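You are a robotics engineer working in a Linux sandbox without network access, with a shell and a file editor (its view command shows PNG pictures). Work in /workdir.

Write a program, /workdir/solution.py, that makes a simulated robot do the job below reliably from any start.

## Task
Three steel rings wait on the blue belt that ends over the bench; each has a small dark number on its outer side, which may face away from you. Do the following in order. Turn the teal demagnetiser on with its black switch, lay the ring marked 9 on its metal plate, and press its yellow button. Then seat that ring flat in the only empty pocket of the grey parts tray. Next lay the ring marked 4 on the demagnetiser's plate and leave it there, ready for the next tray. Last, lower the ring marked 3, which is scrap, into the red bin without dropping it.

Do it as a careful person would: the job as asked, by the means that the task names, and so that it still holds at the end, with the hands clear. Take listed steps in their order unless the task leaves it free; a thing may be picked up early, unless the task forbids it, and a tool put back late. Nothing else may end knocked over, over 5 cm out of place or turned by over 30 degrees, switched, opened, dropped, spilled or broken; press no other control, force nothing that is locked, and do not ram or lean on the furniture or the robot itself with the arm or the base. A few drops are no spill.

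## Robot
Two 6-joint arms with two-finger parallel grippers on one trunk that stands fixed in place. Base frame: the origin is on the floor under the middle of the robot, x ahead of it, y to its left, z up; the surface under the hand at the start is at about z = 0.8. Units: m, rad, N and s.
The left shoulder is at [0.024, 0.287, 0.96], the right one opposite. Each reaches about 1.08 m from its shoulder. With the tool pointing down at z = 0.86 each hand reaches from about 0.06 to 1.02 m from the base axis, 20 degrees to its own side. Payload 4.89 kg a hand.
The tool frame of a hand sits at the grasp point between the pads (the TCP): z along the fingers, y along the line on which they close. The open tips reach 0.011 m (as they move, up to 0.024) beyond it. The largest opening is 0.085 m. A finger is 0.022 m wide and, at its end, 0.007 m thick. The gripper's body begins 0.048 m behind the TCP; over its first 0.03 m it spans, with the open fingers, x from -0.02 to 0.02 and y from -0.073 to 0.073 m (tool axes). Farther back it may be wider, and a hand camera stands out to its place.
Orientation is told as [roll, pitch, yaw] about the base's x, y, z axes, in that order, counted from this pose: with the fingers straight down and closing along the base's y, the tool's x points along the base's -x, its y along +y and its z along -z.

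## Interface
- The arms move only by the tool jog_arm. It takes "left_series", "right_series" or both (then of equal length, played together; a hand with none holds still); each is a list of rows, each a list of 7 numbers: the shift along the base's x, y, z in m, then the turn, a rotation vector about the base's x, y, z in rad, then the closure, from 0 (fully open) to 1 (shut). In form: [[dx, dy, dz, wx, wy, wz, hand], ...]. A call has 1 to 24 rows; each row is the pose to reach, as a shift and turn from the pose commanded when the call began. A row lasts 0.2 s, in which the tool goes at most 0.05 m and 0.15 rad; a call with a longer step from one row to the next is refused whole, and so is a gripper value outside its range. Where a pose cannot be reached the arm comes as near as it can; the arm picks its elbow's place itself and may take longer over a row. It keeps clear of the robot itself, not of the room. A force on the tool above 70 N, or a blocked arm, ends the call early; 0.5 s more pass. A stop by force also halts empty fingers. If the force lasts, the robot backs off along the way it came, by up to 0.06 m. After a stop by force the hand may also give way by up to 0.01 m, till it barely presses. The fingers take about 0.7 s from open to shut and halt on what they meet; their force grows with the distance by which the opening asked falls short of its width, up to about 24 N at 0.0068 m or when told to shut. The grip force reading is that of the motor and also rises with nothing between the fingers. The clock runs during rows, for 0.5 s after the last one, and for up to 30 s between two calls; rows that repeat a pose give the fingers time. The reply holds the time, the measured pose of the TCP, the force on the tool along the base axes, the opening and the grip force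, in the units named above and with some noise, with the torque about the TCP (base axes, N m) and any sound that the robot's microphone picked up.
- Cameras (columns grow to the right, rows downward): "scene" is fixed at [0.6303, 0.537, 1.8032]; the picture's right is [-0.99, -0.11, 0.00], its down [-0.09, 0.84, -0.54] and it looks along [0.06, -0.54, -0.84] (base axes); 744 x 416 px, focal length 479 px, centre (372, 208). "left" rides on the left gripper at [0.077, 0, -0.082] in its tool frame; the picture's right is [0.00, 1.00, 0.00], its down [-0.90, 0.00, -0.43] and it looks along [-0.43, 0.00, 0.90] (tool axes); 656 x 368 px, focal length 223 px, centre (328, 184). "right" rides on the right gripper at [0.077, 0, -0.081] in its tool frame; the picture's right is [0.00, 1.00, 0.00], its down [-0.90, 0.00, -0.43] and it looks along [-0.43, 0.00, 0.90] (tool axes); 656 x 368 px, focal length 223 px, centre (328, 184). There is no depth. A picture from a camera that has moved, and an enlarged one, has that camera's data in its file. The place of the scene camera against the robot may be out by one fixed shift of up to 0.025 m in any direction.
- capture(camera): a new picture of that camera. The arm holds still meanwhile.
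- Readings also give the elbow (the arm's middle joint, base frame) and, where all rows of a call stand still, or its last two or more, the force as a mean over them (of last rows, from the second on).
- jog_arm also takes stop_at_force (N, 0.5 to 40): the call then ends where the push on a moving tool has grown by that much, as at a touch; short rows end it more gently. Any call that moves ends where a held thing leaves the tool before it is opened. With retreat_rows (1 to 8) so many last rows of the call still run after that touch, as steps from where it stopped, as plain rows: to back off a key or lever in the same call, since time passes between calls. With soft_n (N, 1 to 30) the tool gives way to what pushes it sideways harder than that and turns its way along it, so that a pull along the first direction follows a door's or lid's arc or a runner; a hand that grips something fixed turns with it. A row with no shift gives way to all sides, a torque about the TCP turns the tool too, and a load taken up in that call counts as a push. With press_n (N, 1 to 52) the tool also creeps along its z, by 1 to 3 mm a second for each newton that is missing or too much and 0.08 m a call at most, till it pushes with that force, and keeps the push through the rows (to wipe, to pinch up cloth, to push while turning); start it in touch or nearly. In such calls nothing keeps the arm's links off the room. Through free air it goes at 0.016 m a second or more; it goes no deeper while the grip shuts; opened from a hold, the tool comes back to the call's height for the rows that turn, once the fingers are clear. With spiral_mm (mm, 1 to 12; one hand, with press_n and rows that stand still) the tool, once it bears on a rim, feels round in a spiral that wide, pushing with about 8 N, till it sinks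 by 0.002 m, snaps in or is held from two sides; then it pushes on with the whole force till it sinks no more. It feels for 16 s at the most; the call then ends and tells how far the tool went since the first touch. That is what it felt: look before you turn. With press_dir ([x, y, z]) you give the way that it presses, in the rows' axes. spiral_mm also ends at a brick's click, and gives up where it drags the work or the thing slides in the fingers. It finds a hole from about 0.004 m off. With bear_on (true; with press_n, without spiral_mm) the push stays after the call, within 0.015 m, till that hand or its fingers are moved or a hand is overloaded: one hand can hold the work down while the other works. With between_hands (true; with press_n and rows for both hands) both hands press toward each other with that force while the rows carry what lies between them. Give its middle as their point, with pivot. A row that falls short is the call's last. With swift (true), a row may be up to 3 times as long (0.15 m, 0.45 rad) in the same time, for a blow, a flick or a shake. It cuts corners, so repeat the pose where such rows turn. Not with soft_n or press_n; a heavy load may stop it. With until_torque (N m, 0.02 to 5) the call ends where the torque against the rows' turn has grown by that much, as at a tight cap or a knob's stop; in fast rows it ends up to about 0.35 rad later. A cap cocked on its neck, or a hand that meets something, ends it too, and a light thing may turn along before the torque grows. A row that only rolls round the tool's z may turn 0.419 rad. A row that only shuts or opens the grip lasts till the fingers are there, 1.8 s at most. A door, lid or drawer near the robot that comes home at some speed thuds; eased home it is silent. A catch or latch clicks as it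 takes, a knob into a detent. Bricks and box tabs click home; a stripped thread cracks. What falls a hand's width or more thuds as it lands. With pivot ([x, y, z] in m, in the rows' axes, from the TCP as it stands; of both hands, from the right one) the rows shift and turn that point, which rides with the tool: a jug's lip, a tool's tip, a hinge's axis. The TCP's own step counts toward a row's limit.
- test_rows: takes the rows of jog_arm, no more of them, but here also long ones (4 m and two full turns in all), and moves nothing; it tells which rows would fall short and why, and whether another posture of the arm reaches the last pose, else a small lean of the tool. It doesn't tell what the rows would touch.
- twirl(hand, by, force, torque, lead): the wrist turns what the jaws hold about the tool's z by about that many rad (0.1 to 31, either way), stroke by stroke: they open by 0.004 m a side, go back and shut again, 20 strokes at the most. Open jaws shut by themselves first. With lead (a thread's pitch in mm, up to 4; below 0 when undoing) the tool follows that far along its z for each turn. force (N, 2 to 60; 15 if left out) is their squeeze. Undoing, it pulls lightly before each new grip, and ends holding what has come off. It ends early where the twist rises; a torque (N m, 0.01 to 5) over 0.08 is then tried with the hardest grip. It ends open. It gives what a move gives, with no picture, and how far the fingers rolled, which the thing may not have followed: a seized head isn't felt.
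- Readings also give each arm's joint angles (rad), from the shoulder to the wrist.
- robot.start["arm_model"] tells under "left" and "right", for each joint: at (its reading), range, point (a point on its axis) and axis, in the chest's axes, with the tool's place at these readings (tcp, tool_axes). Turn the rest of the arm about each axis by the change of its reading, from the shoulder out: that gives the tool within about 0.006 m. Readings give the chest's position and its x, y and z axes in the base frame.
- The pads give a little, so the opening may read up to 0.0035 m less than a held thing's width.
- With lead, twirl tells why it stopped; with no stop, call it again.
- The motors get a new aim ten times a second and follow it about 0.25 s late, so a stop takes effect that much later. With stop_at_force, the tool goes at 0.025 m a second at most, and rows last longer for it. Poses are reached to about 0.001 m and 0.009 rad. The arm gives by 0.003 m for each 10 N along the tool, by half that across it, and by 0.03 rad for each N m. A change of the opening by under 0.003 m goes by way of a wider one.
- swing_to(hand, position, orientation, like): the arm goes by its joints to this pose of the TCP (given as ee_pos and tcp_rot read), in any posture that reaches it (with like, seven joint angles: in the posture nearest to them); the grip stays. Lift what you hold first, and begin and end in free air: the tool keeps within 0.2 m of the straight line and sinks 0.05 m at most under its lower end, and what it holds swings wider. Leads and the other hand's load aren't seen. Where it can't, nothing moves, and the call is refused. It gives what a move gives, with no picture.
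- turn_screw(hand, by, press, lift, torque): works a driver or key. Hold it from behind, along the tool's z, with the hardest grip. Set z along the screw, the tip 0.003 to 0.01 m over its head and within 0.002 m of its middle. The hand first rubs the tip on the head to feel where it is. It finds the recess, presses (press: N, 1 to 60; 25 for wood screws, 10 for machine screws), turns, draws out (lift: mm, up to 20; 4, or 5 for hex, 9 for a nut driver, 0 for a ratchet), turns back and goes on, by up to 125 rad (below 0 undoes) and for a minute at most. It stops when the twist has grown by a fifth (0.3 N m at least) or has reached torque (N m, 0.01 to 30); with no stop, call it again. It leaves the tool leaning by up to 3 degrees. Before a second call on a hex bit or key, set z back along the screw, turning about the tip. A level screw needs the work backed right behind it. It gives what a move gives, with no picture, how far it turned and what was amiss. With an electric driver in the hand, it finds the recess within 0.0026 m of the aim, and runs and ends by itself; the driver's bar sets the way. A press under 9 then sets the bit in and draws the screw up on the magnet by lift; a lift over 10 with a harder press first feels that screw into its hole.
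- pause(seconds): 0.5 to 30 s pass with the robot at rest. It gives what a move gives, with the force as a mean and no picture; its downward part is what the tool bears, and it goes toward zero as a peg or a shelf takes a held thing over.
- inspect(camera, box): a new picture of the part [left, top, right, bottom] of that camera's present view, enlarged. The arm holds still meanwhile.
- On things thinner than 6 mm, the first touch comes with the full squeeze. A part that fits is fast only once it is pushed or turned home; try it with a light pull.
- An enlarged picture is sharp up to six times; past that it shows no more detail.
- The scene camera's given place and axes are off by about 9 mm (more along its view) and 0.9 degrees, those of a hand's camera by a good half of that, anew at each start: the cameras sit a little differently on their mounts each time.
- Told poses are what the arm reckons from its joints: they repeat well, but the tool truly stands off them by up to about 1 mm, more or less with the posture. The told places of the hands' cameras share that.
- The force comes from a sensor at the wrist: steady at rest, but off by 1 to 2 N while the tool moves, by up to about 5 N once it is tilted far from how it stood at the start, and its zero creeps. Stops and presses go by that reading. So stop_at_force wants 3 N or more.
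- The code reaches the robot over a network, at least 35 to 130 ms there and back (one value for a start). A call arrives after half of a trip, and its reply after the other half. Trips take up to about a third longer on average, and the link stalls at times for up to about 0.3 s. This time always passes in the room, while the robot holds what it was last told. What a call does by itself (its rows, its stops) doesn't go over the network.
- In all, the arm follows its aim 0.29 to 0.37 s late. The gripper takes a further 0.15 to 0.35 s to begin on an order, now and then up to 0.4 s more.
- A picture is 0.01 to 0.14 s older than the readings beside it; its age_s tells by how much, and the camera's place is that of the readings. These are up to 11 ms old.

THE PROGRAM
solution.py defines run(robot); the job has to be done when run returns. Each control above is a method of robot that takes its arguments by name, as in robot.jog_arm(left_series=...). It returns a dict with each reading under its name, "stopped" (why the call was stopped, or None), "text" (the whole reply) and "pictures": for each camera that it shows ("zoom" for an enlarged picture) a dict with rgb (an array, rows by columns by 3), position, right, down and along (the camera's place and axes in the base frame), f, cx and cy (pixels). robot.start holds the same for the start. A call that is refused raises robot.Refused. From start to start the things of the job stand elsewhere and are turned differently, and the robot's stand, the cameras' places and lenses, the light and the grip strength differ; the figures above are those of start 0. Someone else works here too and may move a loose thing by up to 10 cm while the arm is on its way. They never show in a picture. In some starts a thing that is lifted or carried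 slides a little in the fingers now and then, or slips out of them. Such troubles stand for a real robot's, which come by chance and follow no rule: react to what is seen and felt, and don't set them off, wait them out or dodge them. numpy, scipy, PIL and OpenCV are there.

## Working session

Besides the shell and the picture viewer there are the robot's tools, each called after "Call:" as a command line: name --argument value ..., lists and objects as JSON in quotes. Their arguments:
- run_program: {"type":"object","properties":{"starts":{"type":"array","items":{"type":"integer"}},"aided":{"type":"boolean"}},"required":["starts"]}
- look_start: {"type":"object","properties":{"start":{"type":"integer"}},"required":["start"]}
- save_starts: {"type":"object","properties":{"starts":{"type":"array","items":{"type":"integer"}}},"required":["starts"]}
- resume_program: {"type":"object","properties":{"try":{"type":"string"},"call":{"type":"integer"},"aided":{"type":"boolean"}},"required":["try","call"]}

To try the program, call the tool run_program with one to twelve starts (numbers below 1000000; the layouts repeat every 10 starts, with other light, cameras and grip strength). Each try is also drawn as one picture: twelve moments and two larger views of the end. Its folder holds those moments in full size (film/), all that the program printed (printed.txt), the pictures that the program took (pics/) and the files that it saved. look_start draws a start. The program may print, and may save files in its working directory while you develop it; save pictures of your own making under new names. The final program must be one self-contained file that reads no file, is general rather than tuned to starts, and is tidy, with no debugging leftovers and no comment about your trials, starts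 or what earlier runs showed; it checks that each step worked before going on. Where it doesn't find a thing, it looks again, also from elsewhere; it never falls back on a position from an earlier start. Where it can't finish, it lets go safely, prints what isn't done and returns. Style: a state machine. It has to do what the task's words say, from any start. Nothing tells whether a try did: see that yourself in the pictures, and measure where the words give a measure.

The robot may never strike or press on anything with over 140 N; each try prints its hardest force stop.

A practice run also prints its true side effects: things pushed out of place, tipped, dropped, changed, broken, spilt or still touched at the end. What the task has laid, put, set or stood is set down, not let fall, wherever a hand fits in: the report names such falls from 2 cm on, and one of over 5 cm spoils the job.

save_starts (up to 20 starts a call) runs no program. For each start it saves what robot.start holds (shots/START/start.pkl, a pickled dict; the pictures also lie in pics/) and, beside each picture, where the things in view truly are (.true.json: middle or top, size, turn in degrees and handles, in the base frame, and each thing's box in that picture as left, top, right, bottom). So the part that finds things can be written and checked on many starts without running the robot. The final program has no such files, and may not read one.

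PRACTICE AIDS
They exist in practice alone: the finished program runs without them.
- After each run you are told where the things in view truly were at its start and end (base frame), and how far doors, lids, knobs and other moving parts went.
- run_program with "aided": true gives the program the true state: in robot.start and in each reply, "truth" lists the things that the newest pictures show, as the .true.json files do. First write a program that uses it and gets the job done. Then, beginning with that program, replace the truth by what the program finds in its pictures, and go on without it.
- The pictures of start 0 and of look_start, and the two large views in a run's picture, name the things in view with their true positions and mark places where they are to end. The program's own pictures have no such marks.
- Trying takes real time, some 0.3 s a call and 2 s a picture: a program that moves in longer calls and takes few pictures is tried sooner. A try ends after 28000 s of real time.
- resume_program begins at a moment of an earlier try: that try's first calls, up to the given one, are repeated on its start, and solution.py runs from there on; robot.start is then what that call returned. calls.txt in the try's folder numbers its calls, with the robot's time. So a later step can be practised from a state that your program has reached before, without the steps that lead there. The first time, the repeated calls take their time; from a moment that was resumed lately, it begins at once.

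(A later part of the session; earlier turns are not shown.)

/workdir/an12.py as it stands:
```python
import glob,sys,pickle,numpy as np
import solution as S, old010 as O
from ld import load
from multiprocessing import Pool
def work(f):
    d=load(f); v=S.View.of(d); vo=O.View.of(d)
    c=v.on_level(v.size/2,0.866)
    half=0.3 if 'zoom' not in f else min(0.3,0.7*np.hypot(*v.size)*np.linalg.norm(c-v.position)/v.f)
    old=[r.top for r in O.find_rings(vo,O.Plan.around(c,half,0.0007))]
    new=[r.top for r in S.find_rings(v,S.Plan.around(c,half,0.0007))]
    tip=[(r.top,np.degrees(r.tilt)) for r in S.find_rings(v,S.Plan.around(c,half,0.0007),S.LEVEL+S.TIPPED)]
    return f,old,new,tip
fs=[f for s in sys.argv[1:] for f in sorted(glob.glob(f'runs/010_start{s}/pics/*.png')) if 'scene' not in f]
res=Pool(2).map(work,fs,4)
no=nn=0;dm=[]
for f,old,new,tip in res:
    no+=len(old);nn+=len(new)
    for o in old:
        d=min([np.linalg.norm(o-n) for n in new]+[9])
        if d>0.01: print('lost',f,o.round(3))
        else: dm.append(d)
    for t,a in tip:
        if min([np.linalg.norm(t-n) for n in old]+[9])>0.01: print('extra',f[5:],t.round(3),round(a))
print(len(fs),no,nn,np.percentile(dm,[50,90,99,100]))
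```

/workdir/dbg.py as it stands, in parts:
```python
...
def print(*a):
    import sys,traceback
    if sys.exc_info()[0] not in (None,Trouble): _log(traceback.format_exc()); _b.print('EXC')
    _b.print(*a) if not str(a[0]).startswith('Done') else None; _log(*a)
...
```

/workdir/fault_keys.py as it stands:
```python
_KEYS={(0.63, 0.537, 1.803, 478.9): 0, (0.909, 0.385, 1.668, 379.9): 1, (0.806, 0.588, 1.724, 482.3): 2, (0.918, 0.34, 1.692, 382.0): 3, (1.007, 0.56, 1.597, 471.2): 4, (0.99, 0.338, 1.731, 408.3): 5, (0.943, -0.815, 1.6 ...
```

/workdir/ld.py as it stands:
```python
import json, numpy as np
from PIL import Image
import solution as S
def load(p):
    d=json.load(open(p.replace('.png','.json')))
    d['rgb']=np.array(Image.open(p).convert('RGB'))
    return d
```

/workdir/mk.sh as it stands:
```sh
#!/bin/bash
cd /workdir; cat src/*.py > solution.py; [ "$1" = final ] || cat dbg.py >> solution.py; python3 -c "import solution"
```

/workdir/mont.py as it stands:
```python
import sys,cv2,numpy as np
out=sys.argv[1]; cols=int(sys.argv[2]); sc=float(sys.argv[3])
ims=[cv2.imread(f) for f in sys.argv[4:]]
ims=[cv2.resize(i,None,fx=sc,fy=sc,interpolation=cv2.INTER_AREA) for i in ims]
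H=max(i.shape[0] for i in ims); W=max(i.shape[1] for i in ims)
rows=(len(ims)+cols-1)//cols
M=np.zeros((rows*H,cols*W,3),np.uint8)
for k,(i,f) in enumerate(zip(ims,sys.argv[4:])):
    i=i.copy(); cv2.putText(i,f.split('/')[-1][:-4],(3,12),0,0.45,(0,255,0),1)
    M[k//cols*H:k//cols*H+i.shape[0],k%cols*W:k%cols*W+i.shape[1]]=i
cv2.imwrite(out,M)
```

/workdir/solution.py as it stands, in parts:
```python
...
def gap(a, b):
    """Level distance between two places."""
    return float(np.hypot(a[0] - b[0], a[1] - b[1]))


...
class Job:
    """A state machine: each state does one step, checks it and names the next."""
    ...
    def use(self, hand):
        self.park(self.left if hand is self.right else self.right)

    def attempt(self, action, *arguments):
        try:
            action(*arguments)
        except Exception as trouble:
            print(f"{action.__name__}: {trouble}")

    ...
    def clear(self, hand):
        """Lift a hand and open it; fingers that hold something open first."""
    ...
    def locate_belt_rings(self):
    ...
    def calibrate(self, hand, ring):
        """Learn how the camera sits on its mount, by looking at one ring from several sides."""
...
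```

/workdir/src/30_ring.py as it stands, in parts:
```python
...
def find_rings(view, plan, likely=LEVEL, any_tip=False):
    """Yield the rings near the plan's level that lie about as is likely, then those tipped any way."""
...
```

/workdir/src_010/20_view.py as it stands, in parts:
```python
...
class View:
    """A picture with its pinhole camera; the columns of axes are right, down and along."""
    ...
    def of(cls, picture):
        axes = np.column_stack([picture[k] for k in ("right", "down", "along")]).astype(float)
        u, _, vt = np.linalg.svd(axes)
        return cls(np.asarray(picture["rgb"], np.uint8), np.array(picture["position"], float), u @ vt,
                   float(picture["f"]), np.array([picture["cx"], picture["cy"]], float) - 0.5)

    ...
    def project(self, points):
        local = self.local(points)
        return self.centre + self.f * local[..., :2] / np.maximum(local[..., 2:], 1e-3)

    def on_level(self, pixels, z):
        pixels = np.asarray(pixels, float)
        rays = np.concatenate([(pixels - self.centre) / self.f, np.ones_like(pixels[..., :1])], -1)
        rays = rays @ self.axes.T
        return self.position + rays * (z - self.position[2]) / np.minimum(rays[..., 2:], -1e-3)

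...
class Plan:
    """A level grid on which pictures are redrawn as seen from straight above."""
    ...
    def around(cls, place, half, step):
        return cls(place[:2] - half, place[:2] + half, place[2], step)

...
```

```bash
cd /workdir && sed -n 1,400p src/60_job.py
```

```text
# ---------------------------------------------------------------- the job

# Corners of the open gripper in the tool frame, from the fingertips back to the camera and the wrist.
GRIPPER_CORNERS = np.array([
    (x, side * y, z) for side in (-1, 1) for x, y, z in [
        (-0.011, 0.043, 0.012), (0.011, 0.043, 0.012), (0.0, 0.043, 0.012), (-0.011, 0.050, 0.012),
        (0.011, 0.050, 0.012), (-0.008, 0.056, 0.005), (0.008, 0.056, 0.005), (-0.011, 0.043, -0.010),
        (-0.011, 0.057, -0.010), (-0.012, 0.058, -0.025), (-0.018, 0.076, -0.033), (0.018, 0.076, -0.033),
        (-0.02, 0.0, -0.048), (-0.018, 0.072, -0.090), (-0.055, 0.015, -0.085), (0.092, 0.016, -0.085),
        (0.104, 0.016, -0.109), (-0.04, 0.02, -0.15), (-0.045, 0.03, -0.22)]])
ALL_HEADINGS = rad(np.arange(0.0, 360.0, 5.0))
ALL_LEANS = rad([0, 10, 20, 30, 40, 45, 50, 55, 60])
BIN_LEAN = rad(13)
BIN_SHIFT = 0.019
HOOK_LEAN = rad(57)
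HOVER = 0.055
CLEAR_Z = BENCH_Z + 0.125
SURE_DIGIT = 0.76


@dataclass(eq=False)
class Ring:
    """One of the three rings of the job."""
    seen: Sighting
    number: int = None
    likeness: dict = field(default_factory=lambda: dict.fromkeys(STROKES, 0.0))
    searched: np.ndarray = field(default_factory=lambda: np.zeros(len(SECTORS), bool))
    hindered: list = field(default_factory=list)
    lost: bool = False

    def __str__(self):
        return "an unread ring" if self.number is None else f"ring {self.number}"

    def grip(self, depth, heading, lean):
        """The pose that holds it so far under its top face, with this lean against its axis."""
        pitch = self.seen.pitch(heading) if self.seen.tilt > rad(3) else 0.0
        return make_pose(self.seen.top - depth * self.seen.axes[:, 2], heading, lean - pitch)


@dataclass
class Seat:
    """Where a ring's foot is to rest, and how the hand may stand as it sets it there."""
    name: str
    foot: np.ndarray
    headings: np.ndarray
    leans: np.ndarray
    depth: float = 0.005
    shift: float = 0.0
    entry: float = 0.012
    reach: float = 0.02
    wrist_z: float = EASY_WRIST_Z
    recheck: callable = None

    def spot(self, heading):
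        return self.foot + self.shift * unit(heading)

    def bears(self, ring):
        """Whether a sighted ring lies flat on this seat."""
        height = ring.top[2] - RING_H - self.foot[2]
        return gap(ring.top, self.foot) < self.reach and ring.tilt < rad(4) and abs(height) < 0.005


@dataclass
class Transfer:
    hand: Hand
    pick_heading: float
    lean: float
    seat: Seat
    seat_heading: float


class Job:
    """A state machine: each state does one step, checks it and names the next."""

    def __init__(self, robot):
        self.robot = robot
        self.left, self.right = Hand(robot, "left"), Hand(robot, "right")
        self.belt = self.demagnetiser = self.tray = self.bin = None
        self.rings = []
        self.holder = self.magnetic_figures = None
        self.undone = ["switch the demagnetiser on", "lay ring 9 on the plate", "press the yellow button",
                       "seat ring 9 in the tray", "lay ring 4 on the plate", "lower ring 3 into the bin"]

    # ---- the states

    def run(self):
        state, failures = self.find_equipment, 0
        while state is not None:
            try:
                state, failures = state(), 0
            except Exception as trouble:
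                failures += 1
                print(f"{state.__name__}: {trouble}")
                self.let_go()
                if failures >= 8:
                    break
        for hand in (self.left, self.right):
            self.attempt(self.park, hand)
        print("Not done: " + "; ".join(self.undone) if self.undone else "The job is done.")

    def find_equipment(self):
        self.use(self.left)
        self.locate_tray(self.left)
        if not self.left.calibrated:
            middle = np.mean([ring.top for ring in self.tray.rings], axis=0)
            self.calibrate(self.left, min(self.tray.rings, key=lambda ring: gap(ring.top, middle)))
            self.locate_tray(self.left)
        self.locate_demagnetiser()
        return self.switch_on

    def switch_on(self):
        self.use(self.left)
        pointing = self.read_switch()
        if not self.is_on(pointing):
            self.turn_switch(pointing)
            if not self.is_on(self.read_switch()):
                raise Trouble("the switch does not point to ON")
        self.tick("switch the demagnetiser on")
        return self.find_belt_rings

    def find_belt_rings(self):
        self.use(self.right)
        self.locate_belt_rings()
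        if not self.right.calibrated:
            self.calibrate(self.right, self.rings[0].seen)
            self.locate_belt_rings()
        self.locate_bin(self.right)
        return self.read_numbers

    def read_numbers(self):
        self.use(self.right)
        for ring in self.rings:
            if ring.lost:
                self.search(ring)
        while not self.assign_numbers():
            pose = self.best_reading_pose()
            if pose is None:
                self.turn_unread_ring()
                raise Trouble("two numbers were out of sight, so a ring was turned round")
            self.right.travel(pose)
            self.read_from_here()
        return self.lay_first_ring

    def lay_first_ring(self):
        self.deliver(self.ring(9), self.plate_seat)
        self.tick("lay ring 9 on the plate")
        return self.pulse

    def pulse(self):
        self.use(self.left)
        if not self.rests_on(self.ring(9), self.plate_seat(), self.left):
            return self.lay_first_ring
        figures = self.read_display()
        if self.magnetic_figures is None:
            self.magnetic_figures = figures
        self.press_button()
        figures = self.read_display()
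        if not self.rests_on(self.ring(9), self.plate_seat(), self.left):
            return self.lay_first_ring
        if same_figures(self.magnetic_figures, figures):
            raise Trouble("the display shows the same field as before the press")
        self.tick("press the yellow button")
        return self.seat_first_ring

    def seat_first_ring(self):
        self.deliver(self.ring(9), self.pocket_seat)
        self.tick("seat ring 9 in the tray")
        return self.lay_second_ring

    def lay_second_ring(self):
        self.deliver(self.ring(4), self.plate_seat)
        self.tick("lay ring 4 on the plate")
        return self.scrap_third_ring

    def scrap_third_ring(self):
        self.use(self.right)
        self.locate_bin(self.right)
        self.deliver(self.ring(3), self.bin_seat)
        self.tick("lower ring 3 into the bin")
        return self.check_all

    def check_all(self):
        self.use(self.left)
        if not self.rests_on(self.ring(4), self.plate_seat(), self.left):
            self.deliver(self.ring(4), self.plate_seat)
        return None

    def tick(self, step):
        if step in self.undone:
            self.undone.remove(step)
        print(f"Done: {step}.")

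    def ring(self, number):
        return next(ring for ring in self.rings if ring.number == number)

    # ---- sharing the room, and stopping safely

    def park(self, hand):
        side = 1 if hand is self.left else -1
        home = make_pose((0.5, side * 0.42, BENCH_Z + 0.36), np.pi)
        if gap(hand.pose, home) > 0.02:
            hand.travel(home, 0.048)

    def use(self, hand):
        self.park(self.left if hand is self.right else self.right)

    def attempt(self, action, *arguments):
        try:
            action(*arguments)
        except Exception as trouble:
            print(f"{action.__name__}: {trouble}")

    def let_go(self):
        """After trouble: put down what is held, open both hands and lift them clear."""
        if self.holder is not None:
            self.attempt(self.put_aside, *self.holder)
        for hand in (self.left, self.right):
            self.attempt(self.clear, hand)
        self.holder = None

    def clear(self, hand):
        """Lift a hand and open it; fingers that hold something open first."""
        if hand.closure > 0 and hand.read("opening") > 0.002:
            hand.set_opening(MAX_OPENING)
        if hand.pose[2] < CARRY_Z - 0.005:
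            hand.line(raised(hand.pose, CARRY_Z), 0.02)
        if hand.closure > 0:
            hand.set_opening(MAX_OPENING)

    def put_aside(self, hand, ring):
        """Set a held ring down on the belt or where it was taken from, at the last by touch alone."""
        ring.lost = True
        origin = Seat("its old place", ring.seen.top - RING_H * UP, ALL_HEADINGS, ALL_LEANS, wrist_z=LEAST_WRIST_Z)
        over = hand.pose
        for seat in [*self.belt_seats(ring)[:2], origin]:
            options = self.drops(hand, ring, seat, hand.pose[4]) if self.grips_ring(hand) else []
            if options:
                over = make_pose(np.append(seat.foot[:2], CARRY_Z), min(options)[1], hand.pose[4])
                self.attempt(self.set_down, hand, ring, seat, over[3])
        if self.holder is not None:
            if hand.closure > 0 and hand.read("opening") > 0.004:
                self.attempt(hand.travel, over, 0.03)
                hand.line(raised(hand.pose, BENCH_Z), 0.003, stop_at_force=4)
            ring.seen = Sighting(np.append(hand.pose[:2], BELT_Z), LEVEL)

    # ---- finding things

    def lookouts(self, hand, near):
        """Go through poses that look down on a place and then round about it, a picture at each."""
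        outward = bearing(near[:2] - hand.chain.base[:2])
        spreads = [(0, 0), (0, 0), (-1, 0), (1, 0), (0, -1), (0, 1)]
        for k, (along, aside) in enumerate(spreads):
            target = near + 0.13 * (along * unit(0) + aside * unit(np.pi / 2))
            headings = (np.pi, np.pi / 2, outward + 0.5) if k != 1 else (np.pi / 2, outward + 0.5)
            for back, heading in itertools.product(np.arange(0.0, 0.35, 0.08), headings):
                place = target - back * unit(outward) + 0.01 * unit(heading)
                pose = make_pose((place[0], place[1], max(near[2] + 0.2, CARRY_Z + 0.04)), heading)
                if hand.can_go(pose):
                    hand.travel(pose, 0.048 if self.holder is None else 0.03)
                    yield hand.look()
                    break

    def rough_place(self, colour, z, least_area):
        """Where the largest patch of a colour is, by any camera; the hands go looking if need be."""
        def views():
            yield View.of(self.robot.capture(camera="scene")["pictures"]["scene"])
            yield self.left.look()
            yield self.right.look()
            for hand in (self.right, self.left) if self.holder is None else ():
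                self.use(hand)
                yield from self.lookouts(hand, np.array([0.55, 0.5 * hand.chain.base[1], BENCH_Z + 0.15]))

        for view in views():
            place = coloured_patch(view, colour, z, least_area)
            if place is not None:
                return place
        raise Trouble(f"nothing {colour.__name__} is to be seen")

    def locate_demagnetiser(self):
        near = self.rough_place(teal, CASE_Z, 0.008)
        self.use(self.left)
        for view in self.lookouts(self.left, near):
            self.demagnetiser = find_demagnetiser(view, near)
            if self.demagnetiser is not None:
                return
        raise Trouble("the demagnetiser's plate and controls were not made out")

    def rings_in(self, hand, view, near, any_tip=False):
        """The rings round a place in a picture, and in an enlarged one of that place."""
        plan, close = Plan.around(near, 0.3, 0.0007), hand.zoom(near, 0.16)
        rings = list(find_rings(close, plan, LEVEL, any_tip)) if close is not None else []
        return merged(rings, find_rings(view, plan, LEVEL, any_tip))

    def locate_tray(self, hand):
        """The tray, known by its five rings; at first it is sought on the bench before the hand."""
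        near = np.append(hand.pose[:2] + (0.07, 0.0), POCKET_Z + RING_H)
        if self.tray is not None:
            near = np.mean([ring.top for ring in self.tray.rings] + [self.tray.pocket + RING_H * UP], axis=0)
        for _ in range(2):
            rings = []
            for view in self.lookouts(hand, near):
                fresh = [ring for ring in self.rings_in(hand, view, near) if abs(ring.top[2] - near[2]) < 0.015]
                rings = merged(fresh, rings)
                tray = find_tray(rings[:9])
                if tray is not None:
                    self.tray = tray
                    return
            if rings:
                near = np.mean([ring.top for ring in rings], axis=0)
        raise Trouble("no tray with one empty pocket was found")

    def locate_belt_rings(self):
        hand = self.right
        if self.belt is None:
            near = np.array([0.65, 0.65 * hand.chain.base[1], BELT_Z + 0.08])
            views = itertools.chain([hand.look()], self.lookouts(hand, near))
            self.belt = next(filter(None, map(find_belt, views)), None)
            if self.belt is None:
                raise Trouble("the blue belt was not found")
        found = []
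        for k, along in enumerate((0.28, 0.38, 0.12, 0.28)):
            pose = make_pose(self.belt.place(along, -0.03, 0.2), self.belt.heading + np.pi / 2)
            if not hand.can_go(pose):
                continue
            hand.travel(pose, 0.048)
            view = hand.look()
            if k == 0:
                self.belt = find_belt(view) or self.belt
            ends = np.array([self.belt.place(a, side) for a in (0.0, 0.85) for side in (-0.07, 0.07)])
            plan = Plan(ends.min(axis=0), ends.max(axis=0), BELT_Z + RING_H, 0.0007)
            tiles = [self.belt.place(along + d, 0, RING_H) for d in (-0.2, 0, 0.2, 0.35)] if k else []
            for picture in itertools.chain([view], filter(None, (hand.zoom(tile, 0.12) for tile in tiles))):
                found = merged(list(filter(self.belt.carries, find_rings(picture, plan))), found)
                if len(found) >= 3:
                    found.sort(key=lambda ring: self.belt.local(ring.top)[0])
                    self.rings = [Ring(ring) for ring in found[:3]]
                    return
        raise Trouble(f"only {len(found)} rings were found on the belt")

    def hidden_pixels(self, hand, view):
        """The part of a hand's picture that its fingers and a held ring cover."""
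        columns, rows = np.meshgrid(np.arange(view.size[0]), np.arange(view.size[1]))
        hidden = behind_fingers(view, np.stack([columns, rows], -1)).astype(np.uint8)
        if self.holder is not None:
            held = Sighting(hand.pose[:3] + 0.008 * UP, LEVEL)
            outline = view.project(held.wall(SECTORS[:, None], np.array([0.0, RING_H + 0.008]), RING_R + 0.006))
            cv2.fillConvexPoly(hidden, cv2.convexHull(outline.reshape(-1, 2).astype(np.int32)), 1)
        return hidden > 0

    def locate_bin(self, hand):
        for _ in range(2):
            near = self.bin.foot if self.bin is not None else self.rough_place(red, BENCH_Z + 0.07, 0.012)
            if self.holder is None:
                self.use(hand)
            for view in self.lookouts(hand, np.append(near[:2], BENCH_Z + BIN_SIZE[2])):
                found = find_bin(view, near, self.hidden_pixels(hand, view))
                if found is not None and view.shows(found.panels()).mean() > 0.7:
                    self.bin = found
                    return
            self.bin = None
        raise Trouble("the red bin was not made out")

    def sight(self, hand, expected, within=0.02, half=0.055):
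        """The ring near an expected pose, from an enlarged picture: (view, sighting), or None."""
        view = hand.zoom(expected.top, half)
        if view is not None:
            for ring in find_rings(view, Plan.around(expected.top, half + 0.01, 0.0007), expected.axes, True):
                if np.linalg.norm(ring.top - expected.top) < within:
                    return view, ring
        return None

    def calibrate(self, hand, ring):
        """Learn how the camera sits on its mount, by looking at one ring from several sides."""
        hand.mount, track = np.zeros(6), []
        azimuth = hand.chain.azimuth(ring.top)
        for heading, height, lean in ((200, 0.15, 0), (200, 0.065, 0), (115, 0.065, 0), (30, 0.065, 0),
                                      (30, 0.065, 30)):
            pose = make_pose(ring.top + height * UP, azimuth + rad(heading), rad(lean))
            if track and hand.chain.follows([hand.pose, hand.chain.unwound(pose)], hand.joints):
                hand.move(pose, 0.048)
            elif hand.can_go(pose):
                hand.travel(pose, 0.048)
            track += filter(None, [self.sight(hand, Sighting(ring.top, LEVEL), 0.03, 0.065)])
        mount, misfit = fit_mount([track]) if len(track) >= 4 else (None, np.inf)
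        if misfit > 0.9:
            raise Trouble(f"the {hand.side} camera's views of a ring do not agree")
        hand.mount, hand.calibrated = mount, True

    def search(self, ring):
        """Find a ring that is not where it was: it is the nearest one that is no other known ring."""
        near = ring.seen.top
        level = np.append(near[:2], (BENCH_Z + BELT_Z) / 2 + RING_H)
        known = [other.seen for other in self.rings if other is not ring] + self.tray.rings
        for hand in sorted((self.left, self.right), key=lambda hand: gap(near, hand.chain.base)):
            self.use(hand)
            for view in self.lookouts(hand, near):
                for seen in sorted(self.rings_in(hand, view, level, True), key=lambda s: gap(s.top, near)):
                    stranger = all(np.linalg.norm(seen.top - other.top) > 0.02 for other in known)
                    closer = self.sight(hand, seen, 0.03) if stranger else None
                    if closer is not None:
```

```bash
cd /workdir && sed -n 400,790p src/60_job.py; cat dbg.py
```

```text
                    if closer is not None:
                        ring.seen, ring.lost = closer[1], False
                        if gap(ring.seen.top, near) > 0.005:
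                            ring.hindered = []
                        return
        raise Trouble(f"{ring} was not found again")

    # ---- reading the numbers

    def assign_numbers(self):
        """Give the rings their numbers once two are read beyond doubt; the third follows."""
        read = {}
        for ring in self.rings:
            (second, _), (score, digit) = sorted((v, k) for k, v in ring.likeness.items())[-2:]
            ring.number = digit if score > SURE_DIGIT and score > second + 0.12 else None
            if ring.number is not None:
                read.setdefault(digit, []).append(ring)
        for doubles in (group for group in read.values() if len(group) > 1):
            for ring in doubles:
                ring.number, ring.likeness = None, dict.fromkeys(STROKES, 0.0)
                ring.searched[:] = False
        missing = set(STROKES) - {ring.number for ring in self.rings}
        if len(missing) == 1:
            self.ring(None).number = missing.pop()
        return not missing

    def fresh_sectors(self, view, ring):
        others = [other.seen for other in self.rings if other is not ring]
        return legible_sectors(view, ring.seen, others) & ~ring.searched

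    def best_reading_pose(self):
        """The pose that shows the most unsearched wall for the least travel, or None."""
        hand, here, options = self.right, self.right.pose, []
        unread = [ring for ring in self.rings if ring.number is None]
        for ring, around, distance, askew in itertools.product(
                unread, rad(np.arange(0, 360, 30)), (0.13, 0.17, 0.22), rad([-80, -50, 0, 50, 80])):
            heading = around + askew
            place = ring.seen.top + distance * unit(around) - CAMERA_IN_TOOL[0] * unit(heading)
            pose = hand.chain.unwound(make_pose((place[0], place[1], CARRY_Z), heading))
            if self.belt.local(pose)[1] > -0.13:
                view = hand.camera_at(pose)
                gain = sum(np.count_nonzero(self.fresh_sectors(view, other)) for other in unread)
                if gain >= 2:
                    options.append((-gain / (1 + stride(here, pose)), len(options), pose))
        return next((pose for _, _, pose in sorted(options) if hand.can_go(pose)), None)

    def read_from_here(self):
        hand = self.right
        for ring in self.rings:
            fresh = self.fresh_sectors(hand.camera_at(hand.pose), ring)
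            if ring.number is not None or not fresh.any():
                continue
            found = self.sight(hand, ring.seen)
            if found is None:
                before = ring.seen
                self.search(ring)
                if gap(before.top, ring.seen.top) < 0.005:
                    ring.searched |= fresh
                return
            view, ring.seen = found
            ring.searched |= fresh
            scores = digit_likeness(view, ring.seen)
            if max(scores.values()) > max(ring.likeness.values()):
                ring.likeness = scores

    def turn_unread_ring(self):
        """Set an unread ring down on a clear stretch of the belt with its hidden side turned out."""
        for ring in sorted(self.rings, key=lambda ring: gap(ring.seen.top, self.right.chain.base)):
            own = Seat("the belt", ring.seen.top - RING_H * UP, ALL_HEADINGS, ALL_LEANS, wrist_z=LEAST_WRIST_Z)
            for seat in [*self.belt_seats(ring), own] if ring.number is None else []:
                transfer = self.plan(ring, seat, wanted_turn=rad(130))
                if transfer is not None:
                    ring.searched[:] = False
                    return self.carry_out(ring, transfer)

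    # ---- the demagnetiser's controls

    def read_switch(self):
        """Look straight down on the switch; gives the way that it points."""
        hand, case = self.left, self.demagnetiser
        for heading in case.off_bearing + np.pi + rad([0, -70, 70, -110, 110]):
            place = case.switch - CAMERA_IN_TOOL[0] * unit(heading)
            pose = make_pose((place[0], place[1], CARRY_Z), heading)
            if not hand.can_go(pose):
                continue
            hand.travel(pose)
            view = hand.zoom(case.switch + 0.02 * UP, 0.045)
            foot = find_knob(view, case.switch, 0.04, 0.00025) if view is not None else None
            pointing = switch_bearing(view, foot) if foot is not None else None
            if pointing is not None:
                case.switch = foot
                return pointing
        raise Trouble("the switch's pointer was not made out")

    def is_on(self, pointing):
        return abs(wrap(pointing - self.demagnetiser.off_bearing - Demagnetiser.throw)) < rad(12)

    def turn_switch(self, pointing):
        hand, foot = self.left, self.demagnetiser.switch
        grip = hand.chain.unwound(make_pose(foot + (Demagnetiser.handle_height + 0.009) * UP, pointing + np.pi))
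        hand.travel(raised(grip, grip[2] + 0.03))
        hand.set_opening(0.028)
        if hand.line(grip, 0.004, stop_at_force=5):
            raise Trouble("the fingers met something above the switch")
        hand.set_opening(0.0)
        if not 0.003 < hand.read("opening") < 0.014:
            raise Trouble("the switch's handle is not between the fingers")
        angle = wrap(self.demagnetiser.off_bearing + Demagnetiser.throw + rad(-3) - pointing)
        hand.line(hand.pose + [0, 0, 0, angle, 0], 0.02, until_torque=0.6)
        hand.set_opening(0.028)
        hand.move(raised(hand.pose, grip[2] + 0.04), 0.02)
        hand.set_opening(MAX_OPENING)

    def read_display(self):
        """Look at the gauss display from over the button, always from the same pose."""
        hand, case = self.left, self.demagnetiser
        hand.travel(make_pose(np.append(case.button[:2], CARRY_Z), case.off_bearing + np.pi))
        view = hand.zoom(case.display, 0.04)
        if view is None:
            raise Trouble("the display is out of sight")
        return display_figures(view, case)

    def press_button(self):
        hand, case = self.left, self.demagnetiser
        view = hand.zoom(case.button + 0.02 * UP, 0.04)
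        foot = find_button(view, case.button) if view is not None else None
        if foot is None:
            raise Trouble("the yellow button was not seen")
        touching = make_pose(foot + (Demagnetiser.button_height + 0.024) * UP, case.off_bearing + np.pi)
        hand.set_opening(0.0)
        hand.move(raised(touching, touching[2] + 0.006), 0.03)
        hand.line(raised(touching, touching[2] - 0.012), 0.001, stop_at_force=12)
        hand.move(raised(touching, touching[2] + 0.03), 0.02)
        hand.set_opening(MAX_OPENING)
        self.robot.pause(seconds=4.0)

    # ---- planning a transfer

    def plate_seat(self):
        return Seat("the plate", self.demagnetiser.plate, ALL_HEADINGS, ALL_LEANS)

    def pocket_seat(self):
        """The fingers go into two corners of the pocket, with the camera over one of its neighbours."""
        diagonals = [heading for heading in self.tray.heading + rad([45, 135, 225, 315])
                     if any((ring.top - self.tray.pocket) @ unit(heading) > 0.03 for ring in self.tray.rings)]
        return Seat("the pocket", self.tray.pocket, diagonals, rad([0, 8, 15]),
                    depth=0.0005, entry=0.035, reach=0.008, recheck=self.recheck_pocket)

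    def bin_seat(self):
        """The jaws lie along the bin; the lean lifts the camera over its rim."""
        across = self.bin.heading + rad([90, -90])
        return Seat("the bin", self.bin.foot + Bin.floor_height * UP, across, np.array([BIN_LEAN]),
                    depth=0.002, shift=BIN_SHIFT, entry=BIN_SIZE[2] + 0.01, reach=0.1, recheck=self.recheck_bin)

    def belt_seats(self, ring):
        """Clear places on the belt's near part, the clearest first."""
        def room(place):
            return min([0.17] + [gap(place, other.seen.top) for other in self.rings if other is not ring])

        places = [self.belt.place(along) for along in (0.16, 0.2, 0.12, 0.24, 0.28, 0.09, 0.32)]
        return [Seat("the belt", place, ALL_HEADINGS, ALL_LEANS, wrist_z=LEAST_WRIST_Z)
                for place in sorted(places, key=room, reverse=True) if room(place) > 0.1]

    def clearance(self, pose, ring):
        """How near the open gripper comes at this pose to the things that are known."""
        blocks = self.belt.blocks() + self.demagnetiser.blocks()
        if self.bin is not None and not self.bin.holds(pose[:3]):
            blocks.append(self.bin.block())
        others = [other.seen for other in self.rings if other is not ring] + self.tray.rings
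        blocks += [Block(other.top, 0.0, (0, 0), RING_R) for other in others]
        corners = pose[:3] + GRIPPER_CORNERS @ tool_axes(pose).T
        return min(block.distance(corners).min() for block in blocks)

    def stances(self, hand, ring, poses, least_wrist_z):
        """(cost, heading) of those of the poses in which the hand can hold the ring."""
        options = []
        for pose in map(hand.chain.unwound, poses):
            roll = abs(pose[3] - hand.chain.azimuth(pose) - np.pi)
            clearance = self.clearance(pose, ring)
            if roll > rad(168) or clearance < -0.002:
                continue
            bend, _ = hand.chain.posture(raised(pose, max(CARRY_Z, pose[2] + HOVER)))
            wrist_z = hand.chain.posture(pose)[1] if bend > LEAST_BEND else 0.0
            if wrist_z > least_wrist_z:
                shortfalls = np.maximum([0.006 - clearance, EASY_BEND - bend, EASY_WRIST_Z - wrist_z], 0)
                options.append((shortfalls @ [1000, 10, 200], pose[3]))
        return options

    def picks(self, hand, ring, depth, lean):
        """The jaws close along a level diameter, and rather not along one that was tried in vain."""
        headings = [h for h in ALL_HEADINGS if abs(ring.seen.pitch(h + np.pi / 2)) < rad(6)]
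        options = self.stances(hand, ring, [ring.grip(depth, h, lean) for h in headings], LEAST_WRIST_Z)
        return [(cost + 4 * np.sum(np.cos(h - np.array(ring.hindered)) ** 8), h) for cost, h in options]

    def drops(self, hand, ring, seat, lean):
        poses = [make_pose(seat.spot(h) + (RING_H - seat.depth) * UP, h, lean) for h in seat.headings]
        return self.stances(hand, ring, poses, seat.wrist_z)

    def plan(self, ring, seat, wanted_turn=None):
        """The hand, lean and headings that take a ring to a seat in one go, or None."""
        best = None
        for lean, hand in itertools.product(seat.leans, (self.left, self.right)):
            farthest = max(gap(ring.seen.top, hand.chain.base), gap(seat.foot, hand.chain.base))
            if farthest > 0.91 + 0.25 * np.sin(lean + ring.seen.tilt):
                continue
            if best is not None and best[0] < 3 * lean:
                break
            drops = self.drops(hand, ring, seat, lean)
            picks = self.picks(hand, ring, seat.depth, lean) if drops else []
            for (pick_cost, pick), (drop_cost, drop) in itertools.product(picks, drops):
                turning = abs(drop - pick)
                cost = pick_cost + drop_cost + 3 * lean + 0.1 * abs(pick - hand.pose[3])
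                cost += 0.3 * turning if wanted_turn is None else 2 * abs(turning - wanted_turn)
                if best is None or cost < best[0]:
                    best = cost, Transfer(hand, pick, lean, seat, drop)

    # ---- moving a ring

    def deliver(self, ring, seat_now):
        """Bring a ring to a seat; by way of the belt's near part if no one grip serves for both ends."""
        if ring.lost:
            self.search(ring)
        if seat_now().bears(ring.seen):
            return
        transfer = self.plan(ring, seat_now())
        if transfer is None:
            first = next(filter(None, (self.plan(ring, seat) for seat in self.belt_seats(ring))), None)
            if first is not None:
                self.carry_out(ring, first)
            elif self.belt.carries(ring.seen) and gap(ring.seen.top, self.right.chain.base) > 1.0:
                self.draw_nearer(ring)
            transfer = self.plan(ring, seat_now())
        if transfer is None:
            ring.lost = True
            raise Trouble(f"no grip takes {ring} to {seat_now().name}")
        self.carry_out(ring, transfer)

    def draw_nearer(self, ring):
        """Hook a ring that the jaws cannot reach with the shut fingertips, and slide it along the belt."""
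        hand = self.right
        heading = hand.chain.azimuth(ring.seen.top) + rad(15)
        pull = -0.08 * unit(self.belt.heading)

        def hook():
            for short in (0.026, 0.035, 0.045):
                pose = make_pose(ring.seen.top - short * unit(heading) + 0.05 * UP, heading, HOOK_LEAN)
                if hand.can_go(pose):
                    return pose
            ring.lost = True
            raise Trouble(f"{ring} is out of reach")

        self.use(hand)
        hand.travel(hook(), 0.048)
        self.confirm(hand, ring, 0.012)
        hand.move(hook(), 0.02)
        hand.set_opening(0.0)
        hand.line(raised(hand.pose, ring.seen.top[2] + 0.013), 0.002, stop_at_force=8)
        hand.line(hand.pose + [*pull, 0, 0], 0.005, stop_at_force=25)
        ring.seen = Sighting(ring.seen.top + pull, ring.seen.axes)
        self.clear(hand)
        self.confirm(hand, ring, 0.03)

    def carry_out(self, ring, transfer):
        self.use(transfer.hand)
        self.pick_up(ring, transfer)
        self.set_down(transfer.hand, ring, transfer.seat, transfer.seat_heading)

    def grips_ring(self, hand):
        return hand.closure > 0 and abs(hand.read("opening") - 2 * RING_R + 0.001) < 0.004

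    def confirm(self, hand, ring, within):
        """Look at a ring once more; if it has gone from its place, it has to be sought."""
        found = self.sight(hand, ring.seen, within)
        if found is None:
            ring.lost = True
            raise Trouble(f"{ring} is not where it was")
        ring.seen = found[1]

    def pick_up(self, ring, transfer):
        hand = transfer.hand

        def grip(height=0.0):
            pose = ring.grip(transfer.seat.depth, transfer.pick_heading, transfer.lean)
            return raised(pose, pose[2] + height)

        hover = max(HOVER, CLEAR_Z - grip()[2])
        ring.hindered.append(transfer.pick_heading)
        hand.travel(grip(hover), 0.048)
        for height, within in ((0.027, 0.012), (0.0, 0.004)):
            self.confirm(hand, ring, within)
            hand.move(raised(grip(), hand.pose[2]), 0.02)
            if hand.line(grip(height), 0.004, stop_at_force=5):
                hand.line(grip(hover), 0.02)
                self.confirm(hand, ring, 0.003)
                raise Trouble(f"the hand met something beside {ring}")
        self.confirm(hand, ring, 0.003)
        hand.set_opening(0.0)
        self.holder = hand, ring
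        if not self.grips_ring(hand):
            raise Trouble(f"{ring} is not between the fingers")
        hand.move(raised(hand.pose, max(CARRY_Z, hand.pose[2] + HOVER)), 0.015)

    def holding_pose(self, hand, spot, heading):
        """The pose that puts the held ring's foot level on a spot, by how it now lies in the fingers."""
        expected = Sighting(hand.pose[:3] + 0.003 * UP, LEVEL)
        found = self.sight(hand, expected, 0.03) if self.grips_ring(hand) else None
        if found is None:
            raise Trouble("the ring no longer sits well in the fingers")
        held, axes = found[1], hand.axes
        top, normal = axes.T @ (held.top - hand.pose[:3]), axes.T @ held.axes[:, 2]
        pose = make_pose(spot, heading, np.arctan2(normal[0], -normal[2]))
        pose[:3] += RING_H * UP - tool_axes(pose) @ (top * [1, 0, 1])
        return pose

    def set_down(self, hand, ring, seat, heading):
        steady = False
        for _ in range(4):
            goal = self.holding_pose(hand, seat.spot(heading), heading)
            hand.travel(raised(goal, goal[2] + seat.entry + 0.035), 0.03)
            moved = seat.recheck(hand) if seat.recheck and not steady else None
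            if moved is None:
                break
            steady, seat = gap(moved.foot, seat.foot) < 0.003, moved
            options = self.drops(hand, ring, seat, goal[4])
            if not options:
                raise Trouble(f"{seat.name} now needs another grip")
            heading = min(options, key=lambda option: option[0] + abs(option[1] - heading))[1]
        else:
            raise Trouble(f"{seat.name} does not stay in its place")
        goal = self.holding_pose(hand, seat.spot(heading), heading)
        hand.move(raised(goal, goal[2] + seat.entry), 0.015)
        stopped = seat.entry > 0.02 and hand.line(raised(goal, goal[2] + 0.008), 0.005, stop_at_force=5)
        stopped = stopped or hand.line(raised(goal, goal[2] - 0.008), 0.0015, stop_at_force=5)
        height = hand.pose[2] - goal[2]
        if not stopped or height > 0.004 or not self.grips_ring(hand):
            hand.line(raised(goal, goal[2] + seat.entry + 0.02), 0.015)
            raise Trouble(f"{ring} did not come to rest on {seat.name} ({1000 * height:.0f} mm off)")
        hand.set_opening(MAX_OPENING)
        self.holder = None
        ring.seen = Sighting(seat.spot(heading) + RING_H * UP, LEVEL)
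        ring.lost, ring.hindered = False, []
        hand.move(raised(hand.pose, goal[2] + 0.03), 0.01)
        hand.move(raised(hand.pose, goal[2] + max(HOVER, seat.entry)), 0.02)
        self.confirm(hand, ring, 0.02)
        if not seat.bears(ring.seen):
            raise Trouble(f"{ring} does not lie flat on {seat.name}")

    def recheck_pocket(self, hand):
        """The tray is loose: gives its pocket anew if the rings in it are not where they were, else None."""
        level = self.tray.pocket + RING_H * UP
        seen = [s for s in find_rings(hand.look(), Plan.around(level, 0.2, 0.0007)) if abs(s.top[2] - level[2]) < 0.012]
        if any(min(gap(s.top, known.top) for known in self.tray.rings) < 0.003 for s in seen):
            return None
        self.locate_tray(hand)
        return self.pocket_seat()

    def recheck_bin(self, hand):
        """The bin is loose: gives its seat anew if it is not where it was, else None."""
        view = hand.look()
        found = find_bin(view, self.bin.foot, self.hidden_pixels(hand, view))
        if found is not None and gap(found.foot, self.bin.foot) < 0.005 and abs(
                wrap(found.heading - self.bin.heading, np.pi)) < rad(3):
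            return None
        self.locate_bin(hand)
        return self.bin_seat()

    def rests_on(self, ring, seat, hand):
        """Look whether a ring still lies on its seat."""
        view = hand.camera_at(hand.pose)
        outline = ring.seen.wall(SECTORS, 0.0)
        if not past_fingers(view, outline).all() or view.local(ring.seen.top)[2] > 0.3:
            next(self.lookouts(hand, ring.seen.top), None)
        found = self.sight(hand, ring.seen)
        ring.lost = found is None
        ring.seen = found[1] if found else ring.seen
        return not ring.lost and seat.bears(ring.seen)


def run(robot):
    Job(robot).run()


# ======== development tracing (not part of the final program)
import time as _time, functools as _ft
import builtins as _b
def _log(*a):
    with open('trace.txt','a') as f: _b.print(*a,file=f)
def print(*a):
    import sys,traceback
    if sys.exc_info()[0] not in (None,Trouble): _log(traceback.format_exc()); _b.print('EXC')
    _b.print(*a) if not str(a[0]).startswith('Done') else None; _log(*a)
_same=same_figures
def same_figures(a,b):
    _log('   . figures',round(float(cv2.matchTemplate(a, b[4:-4, 4:-4], cv2.TM_CCOEFF_NORMED).max()),2)); cv2.imwrite('figures.png',np.clip(np.hstack([a,b])*400,0,255).astype(np.uint8)); return _same(a,b)
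def _trace():
    def wrapm(cls,name,show):
        f=getattr(cls,name)
        @_ft.wraps(f)
        def g(self,*a,**k):
            t=_time.process_time(); r=f(self,*a,**k)
            try: m=show(self,a,k,r)
            except Exception as e: m='dbg err %r'%e
            if m: _log('   .',name,m,'cpu %.1f'%(_time.process_time()-t) if _time.process_time()-t>1 else '')
            return r
        setattr(cls,name,g)
    P=lambda p:'[%.4f %.4f %.4f | %.0f %.1f]'%(*p[:3],np.degrees(p[3]),np.degrees(p[4]))
    S=lambda s:'(%.4f %.4f %.4f y%.0f t%.1f)'%(*s.top,np.degrees(s.yaw),np.degrees(s.tilt))
    wrapm(Hand,'jog',lambda s,a,k,r:'%s t=%.0f %s F%s M%s op %.4f %s %s %s'%(s.side[0],s.reading['clock'],P(s.pose),s.read('ft_force'),s.read('moment'),s.read('opening'),k or '',(r or '').replace('the commanded pose now','').replace('the force on the tool changed by as much as was asked','touch')[:70],[l for l in s.reading['text'].split('\n') if 'sound' in l or 'heard' in l] or '') if (k or r or s.closure>0) else None)
    wrapm(Hand,'set_opening',lambda s,a,k,r:'%s t=%.0f %s -> %.4f grip %.1f F%s'%(s.side[0],s.reading['clock'],a,s.read('opening'),s.read('grasp_force'),s.read('ft_force')))
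    wrapm(Job,'sight',lambda s,a,k,r:S(r[1]) if r else 'None at %s'%a[1].top.round(3))
    wrapm(Job,'calibrate',lambda s,a,k,r:'%s %s'%((a[0].mount[:3]*1000).round(1),np.degrees(a[0].mount[3:]).round(2)))
    wrapm(Job,'locate_tray',lambda s,a,k,r:'%s %.1f'%(s.tray.pocket.round(4),np.degrees(s.tray.heading)))
    wrapm(Job,'locate_bin',lambda s,a,k,r:'%s %.1f'%(s.bin.foot.round(4),np.degrees(s.bin.heading)))
    wrapm(Job,'locate_demagnetiser',lambda s,a,k,r:str([v.round(4) for v in vars(s.demagnetiser).values()]))
    wrapm(Job,'locate_belt_rings',lambda s,a,k,r:'%s %s'%(s.belt.end.round(3),[S(x.seen) for x in s.rings]))
    wrapm(Job,'read_switch',lambda s,a,k,r:'%s %.0f'%(s.demagnetiser.switch.round(4),np.degrees(r)))
    wrapm(Job,'read_from_here',lambda s,a,k,r:'%s %s'%(P(s.right.pose),[([int(100*v) for v in x.likeness.values()],int(x.searched.sum())) for x in s.rings]))
    wrapm(Job,'plan',lambda s,a,k,r:'%s %s pick %.0f lean %.0f drop %.0f'%(a[1].name,r.hand.side,np.degrees(r.pick_heading),np.degrees(r.lean),np.degrees(r.seat_heading)) if r else a[1].name+' None')
    wrapm(Job,'holding_pose',lambda s,a,k,r:P(r))
    wrapm(Job,'best_reading_pose',lambda s,a,k,r:None if r is not None else 'None')
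    wrapm(Job,'search',lambda s,a,k,r:S(a[0].seen))
    wrapm(Job,'recheck_bin',lambda s,a,k,r:'moved' if r else None)
    wrapm(Job,'recheck_pocket',lambda s,a,k,r:'moved' if r else None)
_trace()
```

```bash
cd /workdir && sed -i 's/S.LEVEL+S.TIPPED/S.LEVEL,True/' an12.py && ./mk.sh final && time OMP_NUM_THREADS=1 timeout 560 python3 an12.py 0 22 2>&1 | tail -40
```

```text
extra 010_start0/pics/065_zoom.png [ 0.583 -0.212  0.904] 0
extra 010_start0/pics/163_zoom.png [0.551 0.163 0.837] 0
extra 010_start22/pics/009_zoom.png [0.608 0.194 0.834] 1
extra 010_start22/pics/014_zoom.png [0.602 0.209 0.852] 49
lost runs/010_start22/pics/104_zoom.png [0.604 0.207 0.826]
extra 010_start22/pics/152_left.png [0.507 0.191 0.833] 1
extra 010_start22/pics/201_zoom.png [ 0.503 -0.254  0.898] 0
156 143 142 [1.18036062e-06 9.52340468e-06 4.24945988e-05 4.62208274e-05]
real	1m1.388s
user	1m43.303s
sys	0m3.362s
```

```bash
cd /workdir && python3 mont.py v/a.png 2 0.8 runs/010_start22/pics/014_zoom.png runs/010_start22/pics/104_zoom.png; grep -n "sight\|calibrate" runs/010_start22/trace.txt | head -12; cat runs/010_start22/pics/014_zoom.json | head -40
```

```text
2:   . sight (0.6079 0.1934 0.8339 y-22 t0.6) 
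3:   . sight (0.6075 0.1944 0.8336 y-22 t0.7) 
4:   . sight (0.5963 0.1934 0.8338 y-22 t0.7) 
5:   . sight (0.5945 0.2041 0.8338 y-22 t0.6) 
6:   . sight (0.5941 0.2038 0.8311 y-21 t0.6) 
7:   . calibrate [ 5.1 -4.8 -0.2] [0.17 0.49 0.24] 
22:   . sight (0.5026 -0.2543 0.8978 y-167 t0.3) 
23:   . sight (0.5031 -0.2543 0.8978 y-167 t0.2) 
24:   . sight (0.5054 -0.2552 0.8979 y-167 t0.1) 
25:   . sight (0.5046 -0.2574 0.8981 y-167 t0.4) 
26:   . sight (0.5077 -0.2554 0.8988 y-167 t0.1) 
27:   . calibrate [-1.5  2.6 -6.6] [-0.18 -0.11 -0.06] 
{"position": [0.679, 0.2188, 0.982], "right": [0.3502, -0.9367, -0.0022], "down": [-0.8445, -0.3169, 0.4318], "along": [-0.4052, -0.1493, -0.902], "f": 509.4, "cx": 326.9, "cy": 198.9, "age_s": 0.028}
```

View /workdir/v/a.png

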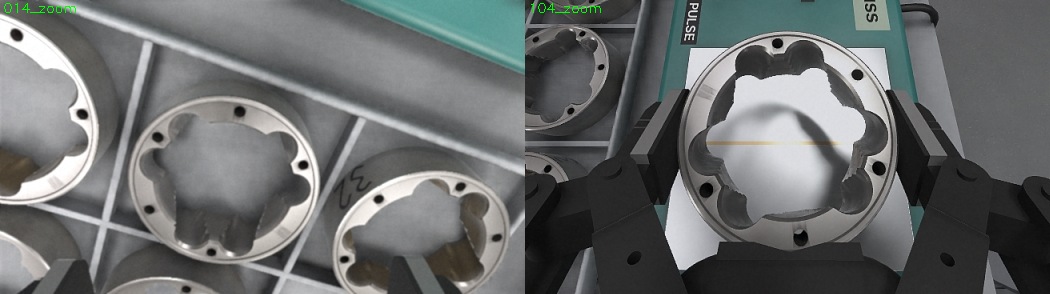

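```bash
cd /workdir && cat > an17.py <<'E'
import numpy as np, solution as S, old010 as O
from ld import load
d=load('runs/010_start22/pics/014_zoom.png'); v=S.View.of(d); vo=O.View.of(d)
c=v.on_level(v.size/2,0.866)
half=min(0.3,0.7*np.hypot(*v.size)*np.linalg.norm(c-v.position)/v.f)
P=lambda rs:[(r.top.round(4),round(np.degrees(r.tilt),1),v.project(r.top).round()) for r in rs]
print(P(O.find_rings(vo,O.Plan.around(c,half,0.0007))))
print(P(S.find_rings(v,S.Plan.around(c,half,0.0007))))
print(P(S.find_rings(v,S.Plan.around(c,half,0.0007),S.LEVEL,True)))
c=np.array([0.6079,0.1934,0.8339])
print(P(S.find_rings(v,S.Plan.around(c,0.075,0.0007),S.LEVEL,True)))
print(v.size)
E
python3 an17.py
```

```text
[]
[]
[(array([0.602 , 0.2089, 0.8518]), np.float64(49.3), array([267., 239.]))]
[(array([0.5945, 0.2041, 0.8338]), np.float64(0.6), array([280., 234.]))]
[656 368]
```

```bash
cd /workdir && cat fault_keys.py | cut -c1-300; echo ------; cat fault.py; echo ------; cat fault2.py; echo; for s in 0 1 2 3 4 5 6 7 8 9; do grep -h "locate_belt_rings" runs/011_start$s/trace.txt | tail -1; done
```

```text
_KEYS={(0.63, 0.537, 1.803, 478.9): 0, (0.909, 0.385, 1.668, 379.9): 1, (0.806, 0.588, 1.724, 482.3): 2, (0.918, 0.34, 1.692, 382.0): 3, (1.007, 0.56, 1.597, 471.2): 4, (0.99, 0.338, 1.731, 408.3): 5, (0.943, -0.815, 1.647, 472.9): 6, (1.234, -0.102, 1.629, 487.7): 7, (1.426, 0.361, 1.9, 571.5): 8, 
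------

# (carry index, 'lift'|'carry'|'down', share)
_SCEN={3:(0,'carry',0.55),6:(1,'carry',0.85),7:(2,'carry',0.45),9:(3,'carry',0.5),11:(2,'carry',0.25),13:(1,'carry',0.3)}
def _faults():
    st={'carry':-1,'done':False,'job':None,'from':None,'to':None,'scen':None}
    init=Job.__init__
    def __init__(self,robot):
        init(self,robot); st['job']=self
        p=robot.start['pictures']['scene']
        key=tuple(round(float(x),3) for x in p['position'])+(round(float(p['f']),1),)
        st['scen']=_SCEN.get(_KEYS.get(key)); _log('scenario',st['scen'])
    Job.__init__=__init__
    co=Job.carry_out
    def carry_out(self,ring,transfer):
        st['carry']+=1; st['from']=ring.seen.top.copy(); st['to']=transfer.seat.foot.copy(); return co(self,ring,transfer)
    Job.carry_out=carry_out
    jog=Hand.jog
    def fjog(self,poses,**o):
        sc=st['scen']
        if sc and not st['done'] and st['job'].holder is not None and st['carry']==sc[0]:
            for i,p in enumerate(poses):
                if sc[1]=='lift': share=(p[2]-st['from'][2])/(poses[-1][2]-st['from'][2])
                else: share=1-gap(p,st['to'])/gap(st['from'],st['to'])+(0.08 if sc[2]>0.95 else 0)
                if share>=sc[2]-1e-6:
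                    st['done']=True; jog(self,poses[:i+1])
                    _log('DROP at',self.pose.round(3))
                    self.set_opening(MAX_OPENING); self.set_opening(0.0)
                    return 'the held thing left the tool'
        return jog(self,poses,**o)
    Hand.jog=fjog
_faults()
------

_PUSH={2:1.135,12:1.15,0:1.125,10:1.14,4:1.13,14:1.165}
def _faults2():
    st={'to':None}
    init=Job.__init__
    def __init__(self,robot):
        init(self,robot)
        p=robot.start['pictures']['scene']
        key=tuple(round(float(x),3) for x in p['position'])+(round(float(p['f']),1),)
        st['to']=_PUSH.get(_KEYS.get(key)); _log('push to',st['to'])
    Job.__init__=__init__
    pu=Job.pick_up
    def pick_up(self,ring,transfer):
        if st['to']:
            h=self.right; top=ring.seen.top; hd=h.chain.azimuth(top)+rad(15); lean=rad(55)
            tip=0.026*unit(hd)
            a=make_pose(top-0.055*unit(0)-tip+0.004*UP,hd,lean)
            h.travel(raised(a,0.95)); h.set_opening(0.0); h.line(a,0.004,stop_at_force=8)
            h.line(a+[st['to']-top[0]+0.015,0,0,0,0],0.004,stop_at_force=20); st['to']=None
            h.line(h.pose-[0.02,0,0,0,0],0.01); self.clear(h); _log('PUSHED')
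        return pu(self,ring,transfer)
    Job.pick_up=pick_up
_faults2()

   . locate_belt_rings [ 0.517 -0.207  0.88 ] ['(0.5822 -0.2169 0.9070 y106 t0.2)', '(0.7455 -0.2154 0.9057 y111 t0.6)', '(1.0807 -0.2052 0.9047 y82 t0.3)'] 
   . locate_belt_rings [ 0.523 -0.31   0.88 ] ['(0.6510 -0.3246 0.9052 y-169 t0.3)', '(0.7538 -0.3386 0.9060 y88 t0.5)', '(0.8733 -0.2900 0.9058 y-146 t0.4)'] 
   . locate_belt_rings [ 0.469 -0.262  0.88 ] ['(0.5038 -0.2582 0.9061 y-166 t0.2)', '(0.6785 -0.2698 0.9060 y-86 t0.0)', '(1.1050 -0.2827 0.9065 y177 t0.1)'] 
   . locate_belt_rings [ 0.52 -0.31  0.88] ['(0.5699 -0.2853 0.9056 y101 t0.1)', '(0.7295 -0.2943 0.9057 y31 t0.9)', '(0.8613 -0.2982 0.9060 y-127 t1.4)'] 
   . locate_belt_rings [ 0.523 -0.307  0.88 ] ['(0.5617 -0.2911 0.9043 y-56 t0.4)', '(0.7800 -0.3147 0.9061 y-98 t1.3)', '(1.0487 -0.3137 0.9080 y53 t0.3)'] 
   . locate_belt_rings [ 0.568 -0.309  0.88 ] ['(0.6170 -0.3084 0.9069 y32 t0.1)', '(0.8088 -0.2888 0.9056 y99 t0.4)', '(0.9715 -0.2911 0.9050 y124 t0.2)'] 
   . locate_belt_rings [ 0.517 -0.261  0.88 ] ['(0.5759 -0.2533 0.9060 y77 t0.1)', '(0.7924 -0.2562 0.9064 y120 t0.9)', '(1.0306 -0.2730 0.9061 y-2 t0.1)'] 
   . locate_belt_rings [ 0.52 -0.31  0.88] ['(0.5690 -0.3316 0.9058 y5 t0.1)', '(0.6927 -0.3196 0.9063 y118 t0.4)', '(0.8947 -0.3087 0.9062 y-161 t0.2)'] 
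   . locate_belt_rings [ 0.52  -0.309  0.88 ] ['(0.6083 -0.3107 0.9063 y-20 t0.4)', '(0.7241 -0.3010 0.9072 y9 t0.7)', '(0.9569 -0.3361 0.9076 y-5 t0.1)'] 
   . locate_belt_rings [ 0.568 -0.258  0.88 ] ['(0.6581 -0.2599 0.9059 y-20 t0.2)', '(0.7459 -0.2602 0.9057 y-65 t0.4)', '(0.8826 -0.2414 0.9060 y104 t1.1)'] 
```

```bash
cd /workdir && cat > hook_test.py <<'E'

_SHORT={2:0.026,12:0.045,0:0.035,10:0.026}
def run(robot):
    p=robot.start['pictures']['scene']
    key=tuple(round(float(x),3) for x in p['position'])+(round(float(p['f']),1),)
    short=_SHORT[_KEYS[key]]
    job=Job(robot); h=job.right
    job.use(h); job.locate_belt_rings(); job.calibrate(h,job.rings[0].seen); job.locate_belt_rings()
    ring=job.rings[-1]
    can=h.can_go
    h.can_go=lambda pose: can(pose) and gap(pose,ring.seen.top)>short-0.001
    before=ring.seen.top.copy()
    job.attempt(job.draw_nearer,ring)
    print('short',short,before.round(3),ring.seen.top.round(3),np.degrees(ring.seen.tilt).round(1))
    job.clear(h)
E
./mk.sh && cat fault_keys.py hook_test.py >> solution.py && python3 -c "import solution"
```

```text
(no output)
```

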